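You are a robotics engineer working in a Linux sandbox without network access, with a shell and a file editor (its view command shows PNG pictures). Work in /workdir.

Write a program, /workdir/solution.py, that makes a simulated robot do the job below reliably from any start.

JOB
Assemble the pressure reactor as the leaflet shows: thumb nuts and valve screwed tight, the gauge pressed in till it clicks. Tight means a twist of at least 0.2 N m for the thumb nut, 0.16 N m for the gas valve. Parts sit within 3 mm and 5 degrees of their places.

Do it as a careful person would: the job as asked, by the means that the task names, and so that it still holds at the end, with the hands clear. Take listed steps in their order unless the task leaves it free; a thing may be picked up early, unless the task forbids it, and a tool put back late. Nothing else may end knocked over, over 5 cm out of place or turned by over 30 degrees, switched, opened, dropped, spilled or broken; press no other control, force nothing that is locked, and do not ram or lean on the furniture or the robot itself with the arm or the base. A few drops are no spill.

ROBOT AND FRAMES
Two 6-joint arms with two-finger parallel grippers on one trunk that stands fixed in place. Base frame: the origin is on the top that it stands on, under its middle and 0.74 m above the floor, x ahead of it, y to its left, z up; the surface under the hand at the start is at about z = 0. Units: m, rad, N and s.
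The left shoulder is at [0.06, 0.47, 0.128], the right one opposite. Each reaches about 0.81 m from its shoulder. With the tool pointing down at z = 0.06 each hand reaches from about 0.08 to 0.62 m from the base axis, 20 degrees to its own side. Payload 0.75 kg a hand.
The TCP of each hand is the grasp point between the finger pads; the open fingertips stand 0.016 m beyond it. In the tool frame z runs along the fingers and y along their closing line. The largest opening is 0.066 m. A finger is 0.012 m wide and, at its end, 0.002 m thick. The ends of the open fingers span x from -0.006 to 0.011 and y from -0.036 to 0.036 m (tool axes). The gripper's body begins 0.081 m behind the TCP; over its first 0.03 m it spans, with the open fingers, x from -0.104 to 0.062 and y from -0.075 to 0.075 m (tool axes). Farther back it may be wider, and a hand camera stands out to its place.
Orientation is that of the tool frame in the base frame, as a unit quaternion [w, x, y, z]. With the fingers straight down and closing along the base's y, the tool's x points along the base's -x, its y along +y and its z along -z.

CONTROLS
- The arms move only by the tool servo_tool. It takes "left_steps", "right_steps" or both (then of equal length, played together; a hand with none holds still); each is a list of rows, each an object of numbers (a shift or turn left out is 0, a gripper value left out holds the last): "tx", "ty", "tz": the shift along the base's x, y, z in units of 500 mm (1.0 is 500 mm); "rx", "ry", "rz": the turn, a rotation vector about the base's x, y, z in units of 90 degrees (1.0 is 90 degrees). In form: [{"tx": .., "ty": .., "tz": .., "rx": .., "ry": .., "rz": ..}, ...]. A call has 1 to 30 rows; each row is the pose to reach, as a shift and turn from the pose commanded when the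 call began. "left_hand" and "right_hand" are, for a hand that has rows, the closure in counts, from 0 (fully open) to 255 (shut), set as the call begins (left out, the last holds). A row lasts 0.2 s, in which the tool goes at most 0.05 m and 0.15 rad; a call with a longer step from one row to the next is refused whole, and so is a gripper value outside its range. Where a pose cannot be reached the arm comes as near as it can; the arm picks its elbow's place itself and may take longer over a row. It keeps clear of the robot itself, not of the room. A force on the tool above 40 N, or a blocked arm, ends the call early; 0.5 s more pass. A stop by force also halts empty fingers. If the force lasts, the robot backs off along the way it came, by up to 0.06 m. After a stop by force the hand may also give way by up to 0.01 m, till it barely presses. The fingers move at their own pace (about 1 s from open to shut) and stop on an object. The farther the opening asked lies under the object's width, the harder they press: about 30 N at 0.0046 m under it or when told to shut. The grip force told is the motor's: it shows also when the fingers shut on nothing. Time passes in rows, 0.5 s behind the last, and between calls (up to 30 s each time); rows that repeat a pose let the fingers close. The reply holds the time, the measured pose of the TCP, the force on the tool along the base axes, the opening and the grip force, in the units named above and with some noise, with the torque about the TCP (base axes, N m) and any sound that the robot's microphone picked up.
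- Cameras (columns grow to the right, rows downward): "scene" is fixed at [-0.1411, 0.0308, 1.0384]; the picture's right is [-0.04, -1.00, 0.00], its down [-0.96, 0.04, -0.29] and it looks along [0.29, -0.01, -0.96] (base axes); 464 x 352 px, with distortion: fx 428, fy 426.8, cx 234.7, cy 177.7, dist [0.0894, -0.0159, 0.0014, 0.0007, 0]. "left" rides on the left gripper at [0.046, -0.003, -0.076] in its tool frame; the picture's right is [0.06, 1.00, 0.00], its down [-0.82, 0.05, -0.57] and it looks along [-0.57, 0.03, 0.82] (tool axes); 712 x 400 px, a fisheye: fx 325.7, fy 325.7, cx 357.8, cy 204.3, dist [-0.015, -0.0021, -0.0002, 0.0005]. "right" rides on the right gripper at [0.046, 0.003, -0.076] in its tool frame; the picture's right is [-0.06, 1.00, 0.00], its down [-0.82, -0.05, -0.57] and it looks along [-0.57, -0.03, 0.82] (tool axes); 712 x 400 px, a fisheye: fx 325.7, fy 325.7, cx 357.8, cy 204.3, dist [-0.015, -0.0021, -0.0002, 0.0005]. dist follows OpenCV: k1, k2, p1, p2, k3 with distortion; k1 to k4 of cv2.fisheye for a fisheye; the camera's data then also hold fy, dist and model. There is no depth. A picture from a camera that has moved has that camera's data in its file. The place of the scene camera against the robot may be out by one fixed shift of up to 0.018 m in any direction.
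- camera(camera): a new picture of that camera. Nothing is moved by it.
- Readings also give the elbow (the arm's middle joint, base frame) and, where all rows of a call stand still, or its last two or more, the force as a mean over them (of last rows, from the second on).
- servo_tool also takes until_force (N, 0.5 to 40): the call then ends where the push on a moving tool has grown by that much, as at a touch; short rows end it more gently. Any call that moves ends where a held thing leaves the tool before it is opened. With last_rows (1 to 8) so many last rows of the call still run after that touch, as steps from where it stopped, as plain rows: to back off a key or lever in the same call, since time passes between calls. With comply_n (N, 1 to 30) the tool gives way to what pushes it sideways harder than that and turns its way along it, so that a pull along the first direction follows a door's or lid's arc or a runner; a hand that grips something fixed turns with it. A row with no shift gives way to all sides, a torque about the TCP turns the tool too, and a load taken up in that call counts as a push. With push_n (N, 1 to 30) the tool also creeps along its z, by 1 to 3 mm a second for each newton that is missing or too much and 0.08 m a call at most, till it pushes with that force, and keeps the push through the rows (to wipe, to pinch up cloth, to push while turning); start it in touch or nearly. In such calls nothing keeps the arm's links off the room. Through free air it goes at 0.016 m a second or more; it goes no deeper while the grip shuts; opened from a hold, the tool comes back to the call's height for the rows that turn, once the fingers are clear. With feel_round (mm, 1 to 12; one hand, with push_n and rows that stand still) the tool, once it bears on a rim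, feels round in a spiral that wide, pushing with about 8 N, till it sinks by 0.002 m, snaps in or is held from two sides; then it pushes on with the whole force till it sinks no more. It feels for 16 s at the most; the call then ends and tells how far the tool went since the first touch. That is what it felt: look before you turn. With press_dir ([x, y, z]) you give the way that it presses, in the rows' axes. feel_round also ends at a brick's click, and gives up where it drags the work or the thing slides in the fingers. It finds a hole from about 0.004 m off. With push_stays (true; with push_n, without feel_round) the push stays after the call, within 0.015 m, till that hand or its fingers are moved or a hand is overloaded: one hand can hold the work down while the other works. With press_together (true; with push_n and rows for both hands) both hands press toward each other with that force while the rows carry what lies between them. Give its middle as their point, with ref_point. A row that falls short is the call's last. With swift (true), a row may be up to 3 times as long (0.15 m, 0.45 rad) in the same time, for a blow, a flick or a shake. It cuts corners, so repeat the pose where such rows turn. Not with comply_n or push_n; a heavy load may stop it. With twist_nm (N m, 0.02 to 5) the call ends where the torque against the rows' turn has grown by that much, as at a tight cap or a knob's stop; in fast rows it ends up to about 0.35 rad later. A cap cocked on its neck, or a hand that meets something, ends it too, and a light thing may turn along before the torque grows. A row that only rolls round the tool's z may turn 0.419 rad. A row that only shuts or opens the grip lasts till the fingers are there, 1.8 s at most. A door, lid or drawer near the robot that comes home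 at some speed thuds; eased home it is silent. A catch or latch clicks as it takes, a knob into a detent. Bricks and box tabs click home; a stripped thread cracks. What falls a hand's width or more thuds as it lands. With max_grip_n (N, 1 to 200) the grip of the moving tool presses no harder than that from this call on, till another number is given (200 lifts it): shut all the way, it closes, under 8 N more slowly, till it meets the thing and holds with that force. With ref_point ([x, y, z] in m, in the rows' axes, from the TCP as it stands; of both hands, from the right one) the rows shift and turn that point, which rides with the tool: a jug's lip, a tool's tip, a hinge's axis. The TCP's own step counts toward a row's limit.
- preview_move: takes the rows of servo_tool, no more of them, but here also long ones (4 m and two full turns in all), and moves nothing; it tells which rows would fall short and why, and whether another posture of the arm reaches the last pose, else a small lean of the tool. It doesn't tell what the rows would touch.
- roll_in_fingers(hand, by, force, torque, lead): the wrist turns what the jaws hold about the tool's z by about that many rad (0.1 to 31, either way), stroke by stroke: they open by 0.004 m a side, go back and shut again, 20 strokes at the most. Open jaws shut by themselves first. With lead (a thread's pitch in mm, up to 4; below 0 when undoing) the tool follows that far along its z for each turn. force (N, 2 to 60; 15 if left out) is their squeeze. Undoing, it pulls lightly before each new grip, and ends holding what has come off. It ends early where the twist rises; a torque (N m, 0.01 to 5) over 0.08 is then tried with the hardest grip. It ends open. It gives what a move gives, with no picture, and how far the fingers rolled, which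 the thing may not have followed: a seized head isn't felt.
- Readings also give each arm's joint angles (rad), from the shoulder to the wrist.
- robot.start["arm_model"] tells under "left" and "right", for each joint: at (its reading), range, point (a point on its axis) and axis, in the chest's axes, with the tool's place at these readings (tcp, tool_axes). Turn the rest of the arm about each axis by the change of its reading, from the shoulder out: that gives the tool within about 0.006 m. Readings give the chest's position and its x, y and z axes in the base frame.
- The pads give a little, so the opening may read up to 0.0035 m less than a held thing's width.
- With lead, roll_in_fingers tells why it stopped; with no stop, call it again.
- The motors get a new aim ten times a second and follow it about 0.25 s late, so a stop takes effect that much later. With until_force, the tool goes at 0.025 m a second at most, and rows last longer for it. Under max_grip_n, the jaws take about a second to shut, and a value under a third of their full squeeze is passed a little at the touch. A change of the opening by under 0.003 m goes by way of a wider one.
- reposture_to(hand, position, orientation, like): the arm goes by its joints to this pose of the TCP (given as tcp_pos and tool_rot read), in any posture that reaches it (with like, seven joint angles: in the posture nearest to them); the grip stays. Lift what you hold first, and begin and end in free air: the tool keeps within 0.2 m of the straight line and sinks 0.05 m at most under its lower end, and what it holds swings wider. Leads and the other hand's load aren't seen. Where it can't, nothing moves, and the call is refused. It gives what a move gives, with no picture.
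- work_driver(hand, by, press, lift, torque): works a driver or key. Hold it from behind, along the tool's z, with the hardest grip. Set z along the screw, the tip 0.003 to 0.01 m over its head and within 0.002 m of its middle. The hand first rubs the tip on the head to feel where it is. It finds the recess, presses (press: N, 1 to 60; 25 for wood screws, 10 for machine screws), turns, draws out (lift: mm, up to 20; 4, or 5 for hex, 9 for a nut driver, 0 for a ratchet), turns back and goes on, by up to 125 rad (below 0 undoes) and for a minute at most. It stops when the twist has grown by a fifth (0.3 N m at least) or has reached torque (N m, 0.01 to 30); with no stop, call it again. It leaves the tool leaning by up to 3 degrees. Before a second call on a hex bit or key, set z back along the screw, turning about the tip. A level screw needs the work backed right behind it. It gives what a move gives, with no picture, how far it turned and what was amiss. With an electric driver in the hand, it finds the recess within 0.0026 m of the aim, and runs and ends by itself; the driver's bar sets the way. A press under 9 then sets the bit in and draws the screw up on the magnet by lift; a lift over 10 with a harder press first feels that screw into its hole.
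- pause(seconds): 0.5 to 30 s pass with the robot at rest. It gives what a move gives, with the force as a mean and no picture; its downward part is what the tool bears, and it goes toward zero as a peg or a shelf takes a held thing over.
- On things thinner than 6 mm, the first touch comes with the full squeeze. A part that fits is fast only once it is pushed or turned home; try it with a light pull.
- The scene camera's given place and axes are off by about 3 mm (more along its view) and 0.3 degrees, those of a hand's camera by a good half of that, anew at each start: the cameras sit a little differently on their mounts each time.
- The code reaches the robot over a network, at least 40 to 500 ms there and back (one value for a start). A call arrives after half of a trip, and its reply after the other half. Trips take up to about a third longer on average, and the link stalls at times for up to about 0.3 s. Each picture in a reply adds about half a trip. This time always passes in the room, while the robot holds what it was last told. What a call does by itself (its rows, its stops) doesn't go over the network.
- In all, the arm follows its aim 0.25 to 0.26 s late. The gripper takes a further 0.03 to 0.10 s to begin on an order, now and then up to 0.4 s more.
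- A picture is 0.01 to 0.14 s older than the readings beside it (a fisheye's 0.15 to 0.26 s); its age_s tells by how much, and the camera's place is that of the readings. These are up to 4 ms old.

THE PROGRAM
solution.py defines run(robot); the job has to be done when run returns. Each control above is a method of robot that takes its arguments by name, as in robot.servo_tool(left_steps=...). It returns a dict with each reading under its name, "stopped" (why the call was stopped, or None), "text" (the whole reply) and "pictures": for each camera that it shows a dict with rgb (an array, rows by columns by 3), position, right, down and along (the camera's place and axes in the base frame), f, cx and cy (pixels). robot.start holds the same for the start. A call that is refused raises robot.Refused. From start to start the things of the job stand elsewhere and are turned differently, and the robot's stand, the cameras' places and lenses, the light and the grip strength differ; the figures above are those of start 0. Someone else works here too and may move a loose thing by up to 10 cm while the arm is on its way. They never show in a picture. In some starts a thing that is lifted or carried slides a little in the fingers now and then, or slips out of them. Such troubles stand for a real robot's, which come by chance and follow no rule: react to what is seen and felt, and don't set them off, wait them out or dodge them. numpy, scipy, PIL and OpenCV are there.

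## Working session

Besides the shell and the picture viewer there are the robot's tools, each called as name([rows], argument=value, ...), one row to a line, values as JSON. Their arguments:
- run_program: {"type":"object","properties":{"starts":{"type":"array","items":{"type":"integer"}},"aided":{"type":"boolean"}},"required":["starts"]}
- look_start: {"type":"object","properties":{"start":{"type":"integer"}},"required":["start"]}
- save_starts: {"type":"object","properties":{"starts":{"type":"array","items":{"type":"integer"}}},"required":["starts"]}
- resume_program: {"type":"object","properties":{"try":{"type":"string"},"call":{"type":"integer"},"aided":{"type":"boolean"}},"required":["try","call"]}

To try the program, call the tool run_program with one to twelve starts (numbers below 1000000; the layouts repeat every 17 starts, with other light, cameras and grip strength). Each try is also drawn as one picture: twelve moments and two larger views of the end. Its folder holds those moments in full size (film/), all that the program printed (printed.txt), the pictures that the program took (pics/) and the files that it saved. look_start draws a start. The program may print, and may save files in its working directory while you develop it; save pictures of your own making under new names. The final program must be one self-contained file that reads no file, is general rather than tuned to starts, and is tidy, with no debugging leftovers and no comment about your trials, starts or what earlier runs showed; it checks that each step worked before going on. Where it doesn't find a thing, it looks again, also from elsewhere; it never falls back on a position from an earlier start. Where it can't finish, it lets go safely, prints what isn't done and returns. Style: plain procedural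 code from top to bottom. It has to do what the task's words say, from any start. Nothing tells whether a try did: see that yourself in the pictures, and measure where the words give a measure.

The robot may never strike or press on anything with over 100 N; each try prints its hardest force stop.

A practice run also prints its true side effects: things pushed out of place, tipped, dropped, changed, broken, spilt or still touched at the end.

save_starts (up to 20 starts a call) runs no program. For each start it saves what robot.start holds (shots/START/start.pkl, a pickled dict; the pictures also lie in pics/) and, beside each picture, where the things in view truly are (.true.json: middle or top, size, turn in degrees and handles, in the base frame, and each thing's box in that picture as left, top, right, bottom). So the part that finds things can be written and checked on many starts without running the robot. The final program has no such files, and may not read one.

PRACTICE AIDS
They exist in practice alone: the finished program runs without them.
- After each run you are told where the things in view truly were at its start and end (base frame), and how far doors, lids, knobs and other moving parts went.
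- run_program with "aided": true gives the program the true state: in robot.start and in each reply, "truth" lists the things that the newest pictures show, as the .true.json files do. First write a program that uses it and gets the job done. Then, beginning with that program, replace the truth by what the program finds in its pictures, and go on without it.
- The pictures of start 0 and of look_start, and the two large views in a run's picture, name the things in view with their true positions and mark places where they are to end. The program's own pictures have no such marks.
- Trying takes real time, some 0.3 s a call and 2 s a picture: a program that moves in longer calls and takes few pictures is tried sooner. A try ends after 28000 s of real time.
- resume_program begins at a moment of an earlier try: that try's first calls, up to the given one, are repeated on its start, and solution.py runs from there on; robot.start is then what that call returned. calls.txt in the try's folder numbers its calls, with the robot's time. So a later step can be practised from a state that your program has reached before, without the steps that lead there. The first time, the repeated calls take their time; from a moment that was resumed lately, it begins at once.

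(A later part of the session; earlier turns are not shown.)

```bash
cd /workdir && cat src/g_motion.py src/h_look.py src/i_stock.py
```

```text
# ---------------------------------------------------------------- moving the arms

COMMAND, REACHED, BIAS, WAY = {}, {}, {}, {}
IN_STEP = set()
ROW_NAMES, ROW_UNITS = ("rx", "ry", "rz", "tx", "ty", "tz"), np.repeat([np.pi / 2, 0.5], 3)


class Setback(Exception):
    """A step didn't work: the robot looks at how things stand and tries again."""


def joints_for(h, q, T):
    """Joint readings, refined by a finer reading of the tool's pose."""
    F, weights = forward(h, q), np.repeat([1 / 0.0006, 1 / 0.0001], 3)
    A = np.vstack([jacobian(h, q, F[:3, 3]) * weights[:, None], np.eye(6) / 0.001])
    return q + np.linalg.lstsq(A, np.r_[difference(T, F) * weights, np.zeros(6)], rcond=None)[0]


def take_readings(reply):
    STATE["reply"] = reply
    for h in HANDS:
        T = pose(Rotation.from_quat(np.roll(reply[h + "_tool_rot"], -1)).as_matrix(), reply[h + "_tcp_pos"])
        JOINTS[h], OPENING[h] = joints_for(h, np.delete(reply[h + "_joint angles"], 2), T), reply[h + "_opening"]
        if HELD[h]:
            HELD[h]["pose"] = tool(h) @ HELD[h]["grasp"]


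def call(control, **arguments):
    try:
        reply = getattr(STATE["robot"], control)(**arguments)
    except STATE["robot"].Refused as refusal:
        IN_STEP.clear()
        raise Setback(f"{control} was refused: {refusal}")
    take_readings(reply)
    STATE["clicked"] |= "click" in reply["text"] or "snap" in reply["text"]
    return reply


def friction(h, q):
    """How far each joint lags behind its aim while it moves."""
    return (np.array([0.18, 0.3, 0.42, 0.2, 0.22, 0.18]) + np.abs(weight_torque(h, q)) * [0, 0.125, 0, 0, 0, 0]) * DEG


def droop(h, q):
    return weight_torque(h, q) * [0, 0.23, 0.1, 0, 0, 0] * DEG


def get_in_step(h):
    """Commands the posture that the arm has, so that the pose that rows start from is known exactly.
    An arm that is folded too tightly for that opens its elbow a little."""
    q = JOINTS[h] - droop(h, JOINTS[h])
    for _ in range(8):
        q[2] -= 0.02 * (own_room(h, q[None])[0] < 0)
    T = forward(h, q)
    call("reposture_to", hand=h, position=T[:3, 3].tolist(), like=np.insert(q, 2, 0).tolist(),
         orientation=np.roll(Rotation.from_matrix(T[:3, :3]).as_quat(), 1).tolist())
    COMMAND[h], REACHED[h], BIAS[h], WAY[h] = q, JOINTS[h], np.zeros(6), np.zeros(6)
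    IN_STEP.add(h)


def send(h, aims, **options):
    """Plays joint aims as rows. Tells whether they all ran."""
    rows = difference(forward(h, np.array(aims)), forward(h, COMMAND[h])) / ROW_UNITS
    reply = call("servo_tool", **{h + "_steps": [dict(zip(ROW_NAMES, row)) for row in rows.tolist()]}, **options)
    cut_short = bool(reply["stopped"]) or "out of reach" in reply["text"]
    COMMAND[h], REACHED[h] = JOINTS[h] if cut_short else aims[-1], JOINTS[h]
    if cut_short:
        IN_STEP.clear()
    if "robot's body" in reply["text"] and own_room(h, JOINTS[h][None])[0] < 0.02:
        STATE["caution"] += max(own_room(h, JOINTS[h][None])[0], 0) + 3 * MM
    if "left the tool" in str(reply["stopped"]):
        raise Setback("a part slipped out of the fingers")
    return not cut_short


def drive(h, path, touching=False, **options):
    """Leads the joints along a path of readings, aiming past it by the lag that friction and weight cause."""
    start = last = JOINTS[h]
    lead = np.clip(COMMAND[h] - start + droop(h, start) - BIAS[h], -friction(h, start), friction(h, start))
    aims = []
    for q in path:
        lead = np.where(np.abs(q - last) > 0.04 * DEG, np.sign(q - last) * friction(h, q), lead)
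        aims.append(q + lead - droop(h, q) + BIAS[h])
        last = q
    aims, WAY[h] = between(h, [COMMAND[h], *aims], 0.047)[1:], lead / friction(h, last)
    if not all(send(h, aims[k:k + 30], **options) for k in range(0, len(aims), 30)):
        return False
    if not touching:
        q, limit = JOINTS[h], friction(h, JOINTS[h])
        lag = COMMAND[h] - q + droop(h, q) - BIAS[h]
        went = (q - start) * np.sign(lead) > 0.15 * DEG
        BIAS[h] = 0.85 * BIAS[h] + np.where(went, 0.45 * (lag - lead), 0.5 * (lag - 0.9 * np.clip(lag, -limit, limit)))
        if np.abs(BIAS[h]).max() > 2.5 * DEG:
            IN_STEP.discard(h)
            return False
    return True


def travel(h, goal, **options):
    """Takes the arm through free air to a posture."""
    for _ in range(2):
        if h not in IN_STEP:
            get_in_step(h)
        path = None if np.isnan(goal).any() else route(h, goal)
        if path is None:
            raise Setback(f"the {h} arm has no free way")
        if drive(h, [path[:2].mean(0), *path[1:], goal], **options):
            return
    raise Setback(f"the {h} arm was held up on its way")


def along(h, T, step):
    """Postures along the straight line from the tool's pose to another."""
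    start, way = tool(h), difference(T, tool(h))
    rows = int(max(norm(way[3:]) / step, norm(way[:3]) / 0.08)) + 1
    path = reading(h, np.array([nudged(start, way * (k + 1) / rows, start[:3, 3]) for k in range(rows)]))
    if np.isnan(path).any():
        raise Setback(f"the {h} arm is at the end of its reach")
    return path


def glide(h, T, step=0.01, **options):
    return drive(h, along(h, T, step), **options)


def miss_at(h, T, point):
    """The turn, and the shift of a point on the tool, that are left to a pose."""
    return difference(T @ shift(point), tool(h) @ shift(point))


def nudge(h, T, point=(0, 0, 0), step=5 * MM):
    """One short step toward a pose, aimed for a point on the tool. Joints that needn't turn are eased, so that they stay."""
    q, miss, weights = JOINTS[h], miss_at(h, T, point), np.repeat([1 / (0.5 * DEG), 1 / (0.15 * MM)], 3)
    miss = np.r_[0.5 * miss[:3], 0.6 * miss[3:5], np.clip(0.8 * miss[5], -step, step)]
    A, drag = jacobian(h, bent(h, q), (tool(h) @ shift(point))[:3, 3]) * weights[:, None], friction(h, q)
    change, least = np.zeros(6), np.array([0.03, 0.03, 0.06, 0.1, 0.06, 0.3]) * DEG
    for _ in range(3):
        reluctance = np.where(change * WAY[h] < 0, drag / (0.35 * DEG) ** 2, 1 / (3 * DEG))
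        change = np.linalg.lstsq(np.vstack([A, np.diag(reluctance)]), np.r_[miss * weights, np.zeros(6)], rcond=None)[0]
    way = np.where(np.abs(change) > least, np.sign(change), 0.5 * WAY[h])
    aim = COMMAND[h] + q - REACHED[h] + change + 0.7 * (way - WAY[h]) * drag
    WAY[h] = way
    if not send(h, between(h, [COMMAND[h], aim], 0.047)[1:]):
        raise Setback(f"the {h} hand met something")


def settle(h, T, across=1 * MM, height=1.5 * MM, point=(0, 0, 0)):
    """Brings the tool to a pose near by, with corrections till it is within the bounds."""
    if norm(miss_at(h, T, point)[3:]) > 6 * MM and not glide(h, T):
        raise Setback(f"the {h} hand met something")
    for _ in range(5):
        miss = miss_at(h, T, point)
        if norm(miss[3:5]) < across and abs(miss[5]) < height and norm(miss[:3]) < 1.5 * DEG:
            return
        nudge(h, T, point)
        if norm(np.array(STATE["reply"][h + "_contact_force"])) > 20:
            return


def eased(h):
    """The aim at which no joint is pressed to turn either way."""
    WAY[h] = np.zeros(6)
    return JOINTS[h] - droop(h, JOINTS[h]) + BIAS[h]


def ease_off(h):
    send(h, between(h, [COMMAND[h], eased(h)], 0.047)[1:])


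def jaws(h, opening):
    """The option that sets the fingers to an opening."""
    return {h + "_hand": int(np.clip((0.066 - opening) / 0.000262, 0, 255))}


def set_fingers(h, opening):
    send(h, [COMMAND[h]], **jaws(h, opening))


def poised(position, heading, slope=66 * DEG):
    """Tool poses whose camera looks along a heading and down by a slope; at 66 degrees the fingers point down."""
    return pose(p=position) @ turn(2, heading) @ turn(1, slope - 66 * DEG) @ DOWN


def park(h):
    """Takes a hand up and aside, out of the other's way."""
    side = -SIGN[h]
    if norm(tool(h)[:3, 3] - [0.17, side * 0.31, 0.27]) > 0.02:
        travel(h, reading(h, poised([0.17, side * 0.31, 0.27], -side * 30 * DEG)))
    if not HELD[h] and OPENING[h] < 0.06:
        set_fingers(h, 0.066)


def make_way(h):
    """Parks the other hand, and this one before it if it is in the way."""
    try:
        park(OTHER[h])
    except Setback:
        park(h)
        park(OTHER[h])


# ---------------------------------------------------------------- taking pictures

# Where the left hand stands for the survey (x, y, z), and its camera's heading and slope; the right one mirrors it.
SURVEY = [(0.20, 0.21, 0.21, 100, 100), (0.16, 0.10, 0.24, 65, 50), (0.29, 0.33, 0.25, 45, 100), (0.30, 0.07, 0.23, 5, 80),
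          (0.14, 0.15, 0.24, -30, 50), (0.16, 0.35, 0.22, -25, 55), (0.32, 0.36, 0.24, -70, 60), (0.27, 0.35, 0.22, -105, 50),
          (0.36, 0.26, 0.24, -150, 60), (0.34, 0.09, 0.23, -185, 95)]


def place_of(picture):
    """The camera's pose as the robot reads it."""
    u, _, v = np.linalg.svd(np.c_[picture["right"], picture["down"], picture["along"]])
    return pose(u @ v, picture["position"])


def align(view):
    """Sets a view's joints and pose from the camera's place at the moment of the picture."""
    h = view["hand"]
    view["q"][h] = joints_for(h, view["q"][h], view["read"] @ inverse(MOUNT[h]))
    view["pose"] = camera_pose(h, view["q"][h])
    return view


def photograph(h):
    picture = STATE["robot"].camera(camera=h)["pictures"][h]
    LENS[h] = dict({key: picture[key] for key in ("f", "fy", "cx", "cy", "dist")}, size=picture["rgb"].shape[1::-1])
    view = dict(hand=h, rgb=np.ascontiguousarray(picture["rgb"]), read=place_of(picture), q=dict(JOINTS), opening=dict(OPENING))
    return align(view) if h in MOUNT else view


def sweep(h):
    """Pictures of one hand's side of the bench."""
    side, views = -SIGN[h], []
    make_way(h)
    for x, y, z, heading, slope in SURVEY:
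        try:
            travel(h, reading(h, poised([x, side * y, z], side * heading * DEG, slope * DEG)), **jaws(h, 4 * MM))
        except Setback:
            continue
        views.append(photograph(h))
    return views


def survey():
    """Looks over the whole bench with both hands, and learns the arms' errors and the light from the pictures."""
    FURNITURE["unseen"] = block((120, 700), (-700, 700), (0, 160), BLACK, edges=False)
    views = []
    for h in HANDS:
        own = sweep(h)
        if len(own) < len(SURVEY) / 2:
            raise Setback(f"the {h} hand couldn't look round")
        mounts = np.array([inverse(forward(h, view["q"][h])) @ view["read"] for view in own])
        MOUNT[h] = pose(Rotation.from_matrix(mounts[:, :3, :3]).mean().as_matrix(), mounts[:, :3, 3].mean(0))
        views += map(align, own)
    del FURNITURE["unseen"]
    calibrate(views)
    balance(views)
    return views


def viewpoint(h, points, solids, distances, slopes, taken):
    """The posture from which a camera best sees points, unlike the views already taken; None if there is none."""
    centre = points.mean(0)
    far, heading, slope = grid(distances, np.arange(0, 360, 15) * DEG, np.array(slopes) * DEG)
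    T = poised(np.zeros(3), heading, slope)
    gaze = T[:, :3, :3] @ turn(1, -24 * DEG)[:3, 2]
    eyes = centre - far[:, None] * gaze
    T[:, :3, 3] = eyes - T[:, :3, :3] @ MOUNT[h][:3, 3]
    q = reading(h, T)
    merit = -2 * far - 0.04 * norm(np.nan_to_num(q) - JOINTS[h])
    for view in taken:
        merit -= 0.9 * (gaze @ unit(centre - view["pose"][:3, 3])) ** 4
    free = np.flatnonzero(room(h, q, carried(h), surroundings(h)) > 0.024)
    for k in free:
        merit[k] += (cast(solids, eyes[k], unit(points - eyes[k]))[0] > norm(points - eyes[k]) - 5 * MM).mean()
    return next((q[k] for k in free[np.argsort(-merit[free])][:5] if route(h, q[k]) is not None), None)


def look_at(h, points, solids, distances, slopes, taken=()):
    """A picture of points past the solids, as a list that is empty where the arm has no place to stand."""
    if OPENING[h] < 0.06:
        set_fingers(h, 0.066)
    goal = viewpoint(h, points, solids, distances, slopes, taken)
    if goal is None:
        return []
    travel(h, goal)
    return [photograph(h)]


def points_of(thing):
    return apply(thing["pose"], inner_points(thing["kind"])[::3])


# ---------------------------------------------------------------- taking stock

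NUTS = ("first nut", "second nut", "third nut", "fourth nut")
PARTS = ("head", "gasket", "liner", "lid", *NUTS, "valve", "gauge")
SUPPORTS = dict(board=(0,), head=(0.02, 0.012, 0), gasket=(0.026, 0.012, 0))
BENCH_BOX = np.array([[-0.06, -0.48, 0], [0.6, 0.54, 0.106]])


def kind_of(name):
    return name.split()[-1]


def find_parts(names, views, box, supports=None):
    """Looks for parts in a box of space, and notes those that it finds."""
    field = gather(views, *box, 4 * MM, joined(POLE, solids_of(THINGS.values())))
    for name in names:
        kind = kind_of(name)
        thing = find(kind, field, supports or SUPPORTS.get(kind, (0, 0.012)))
        if thing:
            THINGS[name] = thing
            if kind == "gasket" and abs(thing["pose"][2, 3] - 0.026) < 0.007:
                THINGS.setdefault("stand", body("stand", thing["pose"]))


def take_stock(views):
    """Finds the reactor, what stands round it and the parts."""
    THINGS.clear()
    field = gather(views, (0.1, -0.6, 0), (0.7, 0.4, 0.125), 8 * MM, POLE)
    for kind in ("reactor", "leaflet"):
        thing = find(kind, field, [0])
        if thing is None:
            raise Setback(f"the {kind} wasn't found")
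        THINGS[kind] = thing
    find_parts(("first board", "second board", *PARTS), views, BENCH_BOX)
    feet = np.array([lowest(solids_of([thing])) for thing in THINGS.values()])
    STATE["level"] = np.median(feet[np.argsort(np.abs(feet))[:7]])
    STATE["reactor"] = THINGS["reactor"]["pose"]
    behind, beside = THINGS["leaflet"]["pose"][0, 3], THINGS["reactor"]["pose"][1, 3]
    FURNITURE["wall"] = block((0, 200), (-900, 900), (0, 900), WHITE, shift(behind + 0.13, 0, 0), False)
    FURNITURE["equipment"] = joined(*[block((160, 900), ends, (0, 210), WHITE, shift(0, beside, 0), False)
                                      for ends in ((-900, -440), (580, 900))])


def search_round(name, place):
    """Looks for a part near the place where it was last, from several sides."""
    ring = apply(turn(2, np.arange(8) * 45 * DEG), np.array([[0.04, 0, 0.02], [0.1, 0, 0.02]])).reshape(-1, 3) + [*place[:2], 0]
    FURNITURE["unseen"] = block((-150, 150), (-150, 150), (0, 90), BLACK, shift(*place[:2], 0), False)
    views = []
    for h in sorted(HANDS, key=lambda h: norm(SHOULDER[h] - place)):
        make_way(h)
        for _ in range(3):
            views += look_at(h, ring, solids_of(THINGS.values()), (0.25, 0.31), (45, 60, 75), views)
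        find_parts([name], views, (np.r_[place[:2] - 0.16, 0], np.r_[place[:2] + 0.16, 0.106]))
        if name in THINGS:
            break
    del FURNITURE["unseen"]
    axis = THINGS["reactor"]["pose"][:2, 3]
    if name not in THINGS and norm(place[:2] - axis) < 0.15:
        find_parts([name], views, (np.r_[axis - 0.08, 0.1], np.r_[axis + 0.08, 0.24]), (0.112, 0.127, 0.14))


def search(name):
    """Finds a part that isn't where it was thought to be: first near there, then all over the bench."""
    if name in THINGS:
        search_round(name, middle(THINGS.pop(name)))
    if name not in THINGS:
        find_parts([name], [view for h in HANDS for view in sweep(h)], BENCH_BOX)
    if name not in THINGS:
        raise Setback(f"the {name} wasn't found")
```

```bash
cd /workdir && cat src/j_plan.py
```

```text
# ---------------------------------------------------------------- choosing grasps

GRASP = np.dtype([("hand", "U5"), ("tool", float, (4, 4)), ("width", float), ("opening", float), ("cost", float), ("load", float)])
# Where parts can be held: a frame whose z is the feature's axis, its width and how far the fingertips go past its
# middle (in mm), a cost, and the azimuths of its flats if it isn't round.
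HOLDS = {
    "liner": [(shift(0, 0, 0.077), 44, 11, 0, None), (shift(0, 0, 0.04), 44, 11, 0.9, None)],
    "lid": [(shift(0, 0, 0.011), 44, 4, 0, None), (shift(0, 0, 0.007), 44, 4, 0.6, None)],
    "gasket": [(shift(0, 0, 0.003), 58, 6, 0, None), (shift(0, 0, 0.003), 58, 2.5, 0.6, None)],
    "head": [(shift(0, 0, 0.0175), 52, 5, 0, None)],
    "nut": [(shift(0, 0, 0.025), 25.2, 7, 0, None), (shift(0, 0, 0.009), 16, 5, 0.5, None),
            (shift(0, 0, 0.0155) @ SIDEWAYS, 31, 5, 0.9, (90, 270))],
    "valve": [(shift(0, 0, 0.033), 25.2, 8, 0, (0, 180)), (shift(0, 0, 0.052), 18, 5, 0.3, None),
              (shift(0, 0, 0.007), 18, 5, 1.2, None), (shift(0.0255, 0, 0.0315) @ SIDEWAYS, 18.4, 5, 1.5, None)],
    "gauge": [(shift(0, 0, 0.05), 21.6, 8, 0, (90, 270)), (shift(0, 0, 0.05) @ SIDEWAYS, 49.6, 6, 0.4, None),
              (shift(0, 0, 0.018), 15.2, 5, 1.2, None)],
}


def grasps(kind, fineness=1):
    """Grasps for a kind of part. Each comes with the fingers well open, and at a higher cost narrow and shallow."""
    found = []
    for frame, width, depth, cost, flats in HOLDS[kind]:
        pitch, azimuth = grid(np.arange(-168, 181, 12 / fineness), flats or np.arange(0, 360, 15 / fineness))
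        fingers = hand_balls(width * MM)
        for play, reach, extra in ((8, depth, 0), (4.5, 0.6 * depth, 0.3)):
            tools = frame @ turn(2, np.array(azimuth) * DEG) @ turn(1, pitch * DEG) @ DOWN @ shift(0, 0, (reach - 16) * MM)
            tools = tools[(distance(SHAPES[kind], apply(tools, fingers[:, :3])) - fingers[:, 3]).min(1) > -1.2 * MM]
            found += [(h, T, width * MM, min(width + 2 * play, 66) * MM, cost + extra + 1.2 * slant, MASS.get(kind, 0))
                      for h in HANDS for T, slant in zip(tools, tilt(tools @ DOWN))]
    return np.array(found, GRASP)


GRASPS = {kind: grasps(kind) for kind in HOLDS}
TRIED = {name: [] for name in PARTS}
PLAY = 9 * MM
# Heights of a part's foot over the reactor's: where it first touches, where it is let go, and where it ends.
HEIGHTS = {"liner": (0.112, 0.056, 0.032), "lid": (0.123, 0.118, 0.117), "gasket": (0.132, 0.12, 0.112),
           "head": (0.14, 0.118, 0.118), "nut": (0.14, 0.134, 0.1265), "valve": (0.16, 0.154, 0.149),
           "gauge": (0.209, 0.198, 0.198)}
SEATS = {name: STUDS[NUTS.index(name)] if name in NUTS else np.eye(4) for name in PARTS}
ANY_HEADING = attitudes([0], range(0, 360, 15))
HEADINGS = dict(head=attitudes([0], range(0, 360, 90)), gauge=attitudes([0], [180]))
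# Ways to put a part down: its tilt and spin as it is let go, the tilt that it then topples to, and how far it drops.
UPRIGHT, LYING = [(0, 0, 0, 0)], [(90, spin, 90, 0) for spin in range(0, 360, 30)]
RESTING = dict(nut=UPRIGHT + LYING, liner=UPRIGHT + LYING, valve=UPRIGHT + LYING[3::3],
               lid=UPRIGHT + [(180, 0, 180, 0)] + [(72, spin, 0, 0.03) for spin in range(0, 360, 30)],
               gauge=LYING[::6] + [(65, 90, 65, 0), (65, 270, 65, 0), (15, 180, 90, 0), (25, 180, 90, 0)])


def seat_of(name):
    """The foot of the upright line on which a part belongs."""
    return THINGS["reactor"]["pose"] @ SEATS[name]


def goals_of(name):
    """The poses at which a part may be let go on the reactor, and how far over them it is brought first."""
    touch, release, _ = HEIGHTS[kind_of(name)]
    return seat_of(name) @ shift(release * Z) @ HEADINGS.get(name, ANY_HEADING), max(touch, 0.13) + 0.03 - release


def reserve(q, load=0):
    """How far postures are from the joints' limits, from stretched ones and from all that the shoulder can lift:
    1 is ample, 0 or less too near."""
    limits = np.minimum(q - LOW, HIGH - q).min(-1) - 0.15
    least = np.min([limits / 0.3, (q[..., 2] - UPPER_BEND - 17 * DEG) / (15 * DEG), (q[..., 4] - 0.35) / 0.25], 0)
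    if load > 0.3:
        able = least > 0
        least[able] = np.minimum(least[able], (10.5 - np.abs(weight_torque("right", q[able], load)[:, 1])) / 0.6)
    return np.minimum(np.nan_to_num(least), 1)


def ease(poses, options, solids, rise, play=None):
    """For each pose of a part and each grasp: the room and reach for coming to it and rising from it, up to 2, or -inf."""
    tools, scores = poses[:, None] @ options["tool"], np.full((len(poses), len(options)), -np.inf)
    openings = options["opening"] if play is None else options["width"] + play
    for h, opening in set(zip(options["hand"], openings)):
        where = np.nonzero((options["hand"] == h) & (openings == opening) & (reserve(solve_arm(h, tools)) > 0))
        T = tools[where]
        q = reading(h, np.array([T, T @ shift(0, 0, -0.02), T @ shift(0, 0, -0.045), shift(rise * Z) @ T]))
        reach = reserve(q, options["load"][0]).min(0)
        gap = np.where(reach > 0, 0.008, 0)
        for postures in q[:3]:
            able = gap > 1.5 * MM
            gap[able] = np.minimum(gap[able], room(h, postures[able], hand_balls(opening), solids))
        scores[where] = np.where(gap > 1.5 * MM, gap / 0.008 + reach, -np.inf)
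    return scores


def placings(name, options, others):
    """For each grasp, how well it serves to put a part on the reactor."""
    goals, rise = goals_of(name)
    if name in HEADINGS:
        return ease(goals, options, others, rise, PLAY).max(0)
    traits = np.c_[options["hand"] == "left", options["width"], options["tool"][:, 2]].round(4) + 0.0
    _, first, alike = np.unique(traits, axis=0, return_index=True, return_inverse=True)
    return ease(goals, options[first], others, rise, PLAY).max(0)[alike]


def free_spots(thing, others):
    """Places on the bench that are well clear of everything else, those near the middle first."""
    spots = np.transpose(grid(np.arange(0.08, 0.44, 0.02), np.arange(-0.34, 0.35, 0.02), [STATE["level"]]))
    size = 0.8 * norm(points_of(thing) - middle(thing)).max()
    gaps = np.min([distance(others, spots + height * Z) for height in (0.006, 0.05, 0.11)], 0) - size
    merit, chosen = np.where(gaps > 0.012, 4 * np.minimum(gaps, 0.07) - norm(spots - [0.2, 0, 0]), -np.inf), []
    while len(chosen) < 10 and np.isfinite(merit.max()):
        chosen.append(spots[merit.argmax()])
        merit[norm(spots - chosen[-1]) < 0.07] = -np.inf
    return np.reshape(chosen, (-1, 3))


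def rough_gaps(solids, points):
    """Distances from points to the solids, looked up in a coarse grid."""
    cells, where = np.unique(np.round(points / 0.02 + 64).astype(int) @ [128 * 128, 128, 1], return_inverse=True)
    return distance(solids, (np.transpose(np.unravel_index(cells, (128,) * 3)) - 64) * 0.02)[where].reshape(points.shape[:-1])


def shortlist(frames, rest, options, scores, solids):
    """For each place on the bench, the grasps that promise most by their scores, the reach and the rough room."""
    balls, promise = hand_balls(options["width"].min() + PLAY), np.full((len(frames), len(options)), -np.inf)
    above = (apply(rest @ options["tool"], balls[:, :3])[..., 2] - balls[:, 3]).min(1) > 1.5 * MM
    bulk = balls[[-22, -13, -12, -11, -6, -5, -3, -1]]
    for h in HANDS:
        able = np.flatnonzero(above & np.isfinite(scores) & (options["hand"] == h))
        tools = frames[:, None] @ rest @ options["tool"][able]
        reach = reserve(solve_arm(h, shift(0.03 * Z) @ tools), options["load"][0])
        f, k = np.nonzero(reach > 0)
        gaps = (rough_gaps(solids, apply(tools[f, k], bulk[:, :3])) - bulk[:, 3]).min(1)
        promise[f, able[k]] = np.where(gaps > 0, reach[f, k] + scores[able[k]] + np.minimum(gaps / 0.03, 1) - 1, -np.inf)
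    return np.argsort(-promise, 1)[:, :20:2], promise.max(1)


def relay(thing, options, picks, places, others):
    """The grasp and the place on the bench by which a part gets nearest to being put on the reactor, and their score."""
    kind, spots, ideas = thing["kind"], free_spots(thing, others), []
    places, frames = places - options["cost"], (pose(p=spots)[:, None] @ ANY_HEADING).reshape(-1, 4, 4)
    for lean, spin, toppled, drop in RESTING.get(kind, UPRIGHT):
        release, rest = (resting(kind, T) for T in attitudes([lean, toppled], [0], [spin]))
        first, there = shortlist(frames, shift(drop * Z) @ release, options, picks, others)
        second, onward = shortlist(frames, rest, options, places, others)
        order = np.argsort(-np.minimum(there, 2) - np.maximum(onward, -3))
        ideas += [(frames[k] @ shift(drop * Z) @ release, frames[k] @ rest, first[k], second[k], 0.5 * (lean != toppled))
                  for k in order[:20:2] if np.isfinite(there[k])]
    best = (-np.inf, None, None)
    for goal, end, first, second, cost in ideas:
        there = np.minimum(picks[first] + ease(goal[None], options[first], others, 0.04)[0], 2.5)
        onward = (places[second] + ease(end[None], options[second], others, 0.05)[0]).max()
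        score = min(there.max(), onward) if np.isfinite(onward) else there.max() - 9 + (end[2, 2] > thing["pose"][2, 2] + 0.3)
        if score - cost > best[0]:
            best = (score - cost, options[first[there.argmax()]], goal)
    return best


def pickings(name, options):
    """For each grasp, how well it serves to take a part from where it lies; those like earlier tries count less."""
    thing = THINGS[name]
    afloat = lowest(solids_of([thing])) - STATE["level"]
    brushing = 2 * MM - afloat * (afloat < 7 * MM)  # the fingertips may brush what the part lies on
    scores = ease((shift(brushing * Z) @ thing["pose"])[None], options, surroundings(), 0.05)[0]
    for T in TRIED[name]:
        scores -= 0.7 * np.exp(-norm(difference(thing["pose"] @ options["tool"], T) / np.repeat([0.5, 0.025], 3)) ** 2)
    return scores


def plan(name):
    """A grasp for a part (None if there is none), and a place on the bench if it has to be put down and taken anew on its way."""
    thing = THINGS[name]
    options, others = GRASPS[thing["kind"]], surroundings(without=[thing])
    picks = pickings(name, options)
    if picks.max() < 1.2:
        finer = grasps(thing["kind"], 3)
        scores = pickings(name, finer)
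        best = np.argsort(-scores)[:60]
        options, picks = np.r_[options, finer[best]], np.r_[picks, scores[best]]
    places = placings(name, options, others)
    direct = picks + places - options["cost"]
    score, grasp, goal = (-np.inf, None, None) if direct.max() > 1.2 else relay(thing, options, picks - options["cost"] / 3, places, others)
    if score - 0.7 > direct.max():
        return grasp, goal
    return options[direct.argmax()] if np.isfinite(direct.max()) else None, None


def as_held(h):
    """The grasp that a hand has now, as the only option."""
    return np.array([(h, inverse(HELD[h]["grasp"]), HELD[h]["width"], 0, 0, LOAD[h])], GRASP)


def place_for(h):
    """A pose on the bench at which a hand can let go of what it holds, if possible the one that it came from."""
    thing, others = HELD[h], surroundings(without=[HELD[h]])
    frames = (pose(p=free_spots(thing, others))[:, None] @ ANY_HEADING).reshape(-1, 4, 4)
    ways = [way for way in RESTING.get(thing["kind"], UPRIGHT) if way[0] == way[2]]
    rests = [resting(thing["kind"], attitudes([lean], [0], [spin])[0]) for lean, spin, _, _ in ways]
    goals = np.vstack([thing["origin"][None], *[frames @ rest for rest in rests]])
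    scores = ease(shift(2 * MM * Z) @ goals, as_held(h), others, 0.04, PLAY)[:, 0] - 0.3 * tilt(goals)
    scores[0] += 1.2 if goals[0, 2, 3] < 0.08 else -np.inf
    return goals[np.argmax(scores + 0.6 * np.random.default_rng().random(len(goals)) * (np.arange(len(goals)) > 0))]


def plan_drag(name):
    """A hand, its pose with the shut fingertips on top of a part, and a shift that draws the part toward free bench."""
    thing, others = THINGS[name], surroundings(without=[THINGS[name]])
    points, eye = apply(thing["pose"], inner_points(thing["kind"])), middle(thing) + Z
    tops = eye + unit(points - eye) * cast(solids_of([thing]), eye, unit(points - eye))[0][:, None]
    tops = tops[tops[:, 2] > tops[:, 2].max() - 2 * MM]
    crest = tops[np.argmax(distance(others, tops + 0.03 * Z) - 0.9 * norm(tops - tops.mean(0)))]
    ways = 0.05 * turn(2, np.arange(0, 360, 20) * DEG)[:, :3, 0]
    tools = shift(crest) @ attitudes([0, 15, 30, 45], range(0, 360, 30), range(0, 360, 45)) @ DOWN @ shift(0, 0, -0.016)
    options = np.array([(h, T, 0, 0, 0, 0) for h in HANDS for T in tools], GRASP)
    scores = ease(pose(p=np.vstack([0 * X, ways])), options, others, 0.04)
    open_way = np.min([distance(others, points + share * ways[:, None] + 2 * MM * Z) for share in (0.2, 0.5, 1)], (0, 2)) > -MM
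    gain = np.where(open_way, 40 * distance(others, crest + ways + 0.03 * Z), -np.inf)
    merit = np.minimum(scores[:1], scores[1:]) + gain[:, None] - tilt(options["tool"] @ DOWN) + 0.3 * np.random.default_rng().random(scores[1:].shape)
    if not np.isfinite(merit.max()):
        raise Setback(f"the {name} can't be reached where it is")
    way, option = np.unravel_index(merit.argmax(), merit.shape)
    return str(options["hand"][option]), options["tool"][option], ways[way]
```

```bash
cd /workdir && cat src/k_handle.py
```

```text
# ---------------------------------------------------------------- picking and placing

SEATED, BARE_REACTOR = {}, SHAPES["reactor"]


def all_but(*things):
    return [other for other in THINGS.values() if not any(other is thing for thing in things)]


def on_seat(name):
    """Whether a part was last on the upright line on which it belongs."""
    return name in THINGS and norm((THINGS[name]["pose"] - seat_of(name))[:2, 3]) < 12 * MM


def confirm(thing, views):
    """Corrects a resting thing's pose by new pictures; a setback if they don't show it there."""
    trial = body(thing["kind"], thing["pose"], resting_doubt(thing["pose"], 4 * MM))
    fit([trial], views, [4, 3, 2.5, 2, 1.5, 1.2, 1.2, 1.2], all_but(thing))
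    if trial["match"] < 0.42:
        thing["lost"] = True
        raise Setback(f"the {thing['kind']} isn't where it was")
    thing["pose"] = trial["pose"]


def grip(h, width):
    """Shuts the fingers; tells whether they hold something that wide."""
    set_fingers(h, 0)
    return -5 * MM < OPENING[h] - width < 4 * MM


def back_off(h, far=0.045):
    """Draws the hand back along its fingers, or as much of that as the arm can."""
    for share in (1, 0.6, 0.3):
        T = tool(h) @ shift(0, 0, -share * far)
        if not np.isnan(reading(h, T)).any():
            return glide(h, T, touching=True)
    return False


def let_go(h):
    if HELD[h]:
        HELD[h].pop("grasp")
    HELD[h], LOAD[h] = None, 0.0
    set_fingers(h, OPENING[h] + PLAY + 2 * MM)
    back_off(h)


def pick(name, grasp):
    """Looks at a part, takes it with a grasp and lifts it."""
    thing, h = THINGS[name], str(grasp["hand"])
    TRIED[name].append(thing["pose"] @ grasp["tool"])
    make_way(h)
    before = grasp["tool"] @ shift(0, 0, -0.045)
    coming = dict(pose=thing["pose"] @ before @ MOUNT[h])
    views = look_at(h, points_of(thing), solids_of(all_but(thing)), (0.16, 0.2, 0.25), (35, 50, 65), [coming])
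    if views:
        confirm(thing, views)
    travel(h, reading(h, thing["pose"] @ before), **jaws(h, grasp["opening"]))
    confirm(thing, views + [photograph(h)])
    settle(h, thing["pose"] @ before, 2 * MM, 4 * MM)
    T = thing["pose"] @ grasp["tool"]
    settle(h, T, 1 * MM, 1 * MM)
    if norm(np.array(STATE["reply"][h + "_contact_force"])) > 12:
        ease_off(h)
    if (np.abs((inverse(tool(h)) @ T)[:3, 3]) > np.array([4.5, 3.5, 5.5]) * MM).any() or not grip(h, grasp["width"]):
        set_fingers(h, grasp["opening"])
        back_off(h)
        thing["lost"] = True
        raise Setback(f"the fingers missed the {name}")
    offset = (inverse(tool(h)) @ T)[:3, 3] * [1, 0, 1]
    thing.update(grasp=shift(offset) @ inverse(grasp["tool"]), width=OPENING[h], name=name, origin=thing["pose"])
    HELD[h], LOAD[h] = thing, grasp["load"]
    glide(h, shift(0.05 * Z) @ tool(h), touching=True)
    check_hold(h)


def check_hold(h):
    if OPENING[h] < HELD[h]["width"] - 6 * MM:
        raise Setback(f"the {HELD[h]['kind']} slipped out")


def holding(h, T):
    """The tool's pose at which the thing in the hand has a pose."""
    return T @ inverse(HELD[h]["grasp"])


def put_down(h, goal):
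    """Sets the thing in the hand on the bench."""
    thing = HELD[h]
    make_way(h)
    travel(h, reading(h, holding(h, shift(0.04 * Z) @ goal)))
    check_hold(h)
    thing["doubt"] = [0.02] * 3 + [2 * MM] * 3
    fit([thing], [photograph(h)], [3, 2, 1.5, 1.2], all_but(thing))
    thing["grasp"] = inverse(tool(h)) @ thing["pose"]
    settle(h, holding(h, shift(6 * MM * Z) @ goal), 2 * MM, 3 * MM)
    glide(h, holding(h, shift(-2.5 * MM * Z) @ goal), 3 * MM, touching=True)
    thing["lost"] = True
    let_go(h)


def dislodge(name):
    """Draws a part that can't be grasped where it lies out into the open."""
    h, T, way = plan_drag(name)
    make_way(h)
    travel(h, reading(h, T @ shift(0, 0, -0.045)), **jaws(h, 2 * MM))
    THINGS[name]["lost"] = True
    settle(h, shift(5 * MM * Z) @ T)
    if glide(h, shift(-4 * MM * Z) @ T, 3 * MM, touching=True):
        glide(h, shift(way - 4 * MM * Z) @ T, 5 * MM, touching=True)
    back_off(h)


def set_seated(name, T):
    """Makes a part, at a pose relative to its seat, one with the reactor's shape; None takes it off again."""
    THINGS.pop(name, None)
    if T is None:
        THINGS[name] = body(kind_of(name), seat_of(name) @ SEATED.pop(name))
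    else:
        SEATED[name] = T
    SHAPES["reactor"] = joined(BARE_REACTOR, *[placed(SHAPES[kind_of(part)], SEATS[part] @ place) for part, place in SEATED.items()])


def side_views(h, name, count):
    """Pictures that the other hand takes of a part's seat, from the side; with a count of 0, one from where it is."""
    helper, views = OTHER[h], []
    line = apply(seat_of(name), np.outer(HEIGHTS[kind_of(name)][0] + np.arange(-8, 26, 4) * MM, Z))
    for shunned in (tool(h)[:3, 1], unit(np.cross(tool(h)[:3, 1], Z)))[:count]:
        taken = [*views, dict(pose=shift(line[0] + shunned))]
        views += look_at(helper, line, surroundings(helper, [THINGS.get(name)]), (0.17, 0.21, 0.26), (6, 16, 28), taken)
    return [dict(view, doubt=[0.007] * 3 + [3 * MM] * 3, drift=forward(h, bent(h, view["q"][h])) @ inverse(tool(h)))
            for view in views or [photograph(helper)]]


def fit_reactor(views):
    """Finds the reactor's pose as the arm that took the last picture has it, and the other camera's places."""
    reactor = THINGS["reactor"]
    reactor.update(pose=STATE["reactor"], doubt=[0.006, 0.006, 0.012] + [3 * MM] * 3)
    fit_widely(reactor, views, [5, 4, 3, 2.5, 2, 1.5], all_but(reactor))
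    if reactor["match"] < 0.35 or norm(difference(reactor["pose"], STATE["reactor"])[3:]) > 16 * MM:
        reactor["pose"] = STATE["reactor"]
        raise Setback("the reactor doesn't show well enough")


def measure(h, name, count):
    """Finds how the part in the hand and the reactor lie to each other."""
    reactor, part = THINGS["reactor"], HELD[h]
    views = side_views(h, name, count) + [photograph(h)]
    check_hold(h)
    fit_reactor(views)
    part["doubt"] = [0.07 if count else 0.012] * 3 + [3 * MM] * 3
    sunk = np.vstack([AROUND, np.outer([-12, -18], Z) * MM])
    fit_widely(part, [dict(view, doubt=None) for view in views], [5, 4, 3, 2.5, 2, 2], all_but(part), sunk[:9 if count else 1])
    fit([reactor, part], views, [2, 1.5, 1.2, 1.2], all_but(reactor, part))
    if part["match"] < 0.35:
        raise Setback(f"the {name} doesn't sit well in the fingers")
    part["grasp"] = inverse(tool(h)) @ part["pose"]


def height_of(thing):
    return (inverse(THINGS["reactor"]["pose"]) @ thing["pose"])[2, 3]


def bring(h, name):
    """Carries the part in the hand over its seat. Gives the heading that it is to have there."""
    part, (goals, rise) = HELD[h], goals_of(name)
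    over, others = reading(h, holding(h, shift(rise * Z) @ goals)), surroundings(without=[part])
    tight = ease(shift(3 * MM * Z) @ goals, as_held(h), others, rise - 3 * MM, 4 * MM) - 2
    scores = np.maximum(ease(goals, as_held(h), others, rise, PLAY), tight)[:, 0] - 0.03 * norm(np.nan_to_num(over) - JOINTS[h])
    if name == "valve":
        scores -= 0.4 * np.abs(wrap(yaw(ANY_HEADING) + 82 * DEG))
    best = np.argmax(scores)
    if not np.isfinite(scores[best]):
        raise Setback(f"the {name} can't be put in as it is held")
    travel(h, over[best])
    check_hold(h)
    return HEADINGS.get(name, ANY_HEADING)[best]


def lower(h, line, height, patience=7 * MM):
    """Lowers the part in the hand along a line in short steps, to a height or till it has stood fast for a while."""
    part, stalled = HELD[h], 0
    for _ in range(30):
        before = height_of(part)
        if before < height + 0.7 * MM or stalled > patience or STATE["clicked"]:
            return
        nudge(h, holding(h, line @ shift((before - 5 * MM) * Z)), part["grasp"][:3, 3], 2 * MM)
        check_hold(h)
        if before < HEIGHTS[part["kind"]][0] + 4 * MM:
            stalled = max(0, stalled + 2 * MM - 1.2 * (before - height_of(part)))


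def lead_in(h, line):
    """Lowers the part in the hand onto its seat, and presses the gauge till it clicks. Tells whether it got there."""
    part = HELD[h]
    touch, release, _ = HEIGHTS[part["kind"]]
    STATE["clicked"] = False
    lower(h, line, touch - 5 * MM)
    if height_of(part) > touch - 3.5 * MM:
        return False
    if part["kind"] == "gauge":
        lower(h, line, release - 8 * MM, 22 * MM)
        if STATE["clicked"]:
            return True
        glide(h, shift(8 * MM * Z) @ tool(h), 4 * MM, touching=True)
        STATE["clicked"] = height_of(part) < release + 3 * MM
        return STATE["clicked"]
    if height_of(part) > release + 10 * MM:
        glide(h, shift((release + 4 * MM - height_of(part)) * Z) @ tool(h), 4 * MM, touching=True)
    lower(h, line, release, 5 * MM)
    return height_of(part) < release + 3 * MM


def lift_off(h):
    """Lifts the part in the hand straight up, clear of its seat."""
    rise = HEIGHTS[HELD[h]["kind"]][0] + 10 * MM - height_of(HELD[h])
    glide(h, shift(max(rise, 0) * Z) @ tool(h), 4 * MM, touching=True)


def insert(h, name):
    """Leads the part in the hand onto its seat with light touches, looking between them."""
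    part, touch = HELD[h], HEIGHTS[kind_of(name)][0]
    heading = bring(h, name)

    def hover(height):
        settle(h, holding(h, seat_of(name) @ heading @ shift(height * Z)), 1.5 * MM, 2.5 * MM, part["grasp"][:3, 3])

    hover(touch + 16 * MM)
    measure(h, name, 2)
    for tries in range(10):
        hover(touch + 7 * MM)
        measure(h, name, 2 * (tries % 4 == 3))
        if lead_in(h, seat_of(name) @ shift(turn(2, 2.4 * tries)[:3, 0] * 0.6 * MM * np.sqrt(max(tries - 1, 0))) @ heading):
            return ease_off(h)
        lift_off(h)
    raise Setback(f"the {name} didn't go in")


def inspect(h, name, height, count):
    """Looks at a part that should be on its seat at a height. Gives its pose relative to the seat, or None."""
    heading = turn(2, yaw(inverse(seat_of(name)) @ THINGS[name]["pose"]))
    views = side_views(h, name, count) + [photograph(h)]
    set_seated(name, shift(height * Z) @ heading)
    try:
        fit_reactor(views)
    finally:
        set_seated(name, None)
    part, heights = THINGS[name], [height, *set(HEIGHTS[kind_of(name)]) - {height}]
    trials = [body(part["kind"], seat_of(name) @ shift(z * Z) @ heading, [0.04, 0.04, 0.1] + [2 * MM] * 3) for z in heights]
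    for trial in trials:
        fit([trial], [dict(view, doubt=None) for view in views], [3, 2.5, 2, 1.5, 1.2, 1.2], all_but(part))
    best = max(trials, key=lambda trial: trial["match"] + 0.05 * (trial is trials[0]))
    part.update(lost=best["match"] < (0.5 if count else 0.6), pose=best["pose"])
    return None if part["lost"] else inverse(seat_of(name)) @ best["pose"]


def sits_right(h, name, top):
    """Looks, if need be from more sides, whether a part sits on its seat and no higher than top. If so, notes it."""
    end, crown = HEIGHTS[kind_of(name)][2], -lowest(placed(SHAPES[kind_of(name)], DOWN)) * Z
    aside, lean = (np.inf, 15) if top > end else (3 * MM, 15 if name == "liner" else 5)
    for count in (0, 2):
        T = inspect(h, name, top, count)
        if T is not None:
            foot = apply(T, crown[None])[0] - crown
            if end - 2.5 * MM < foot[2] < top + 2.5 * MM and norm(foot[:2]) < aside and tilt(T) < lean * DEG:
                set_seated(name, shift(np.clip(foot[2], end, top) * Z) @ turn(2, yaw(T)))
                return True
    return False


def fetch(name):
    """Gets a part into a hand that can put it on the reactor, by way of the bench if need be. Gives that hand."""
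    for _ in range(5):
        if THINGS.get(name, dict(lost=True)).get("lost"):
            search(name)
        grasp, stopover = plan(name)
        if grasp is None:
            dislodge(name)
            continue
        pick(name, grasp)
        if stopover is None:
            return str(grasp["hand"])
        put_down(str(grasp["hand"]), stopover)
    raise Setback(f"the {name} couldn't be turned the right way")


def put_on(name):
    """Puts a part on the reactor, lets go and checks that it sits there."""
    _, release, end = HEIGHTS[kind_of(name)]
    top = release if kind_of(name) in THREADS else end
    h = next((h for h in HANDS if HELD[h]), None)
    if not h and on_seat(name) and (name != "gauge" or STATE["clicked"]) and sits_right(STATE["hand"], name, top):
        return
    h = STATE["hand"] = h or fetch(name)
    insert(h, name)
    let_go(h)
    if not sits_right(h, name, top):
        raise Setback(f"the {name} doesn't sit right")
```

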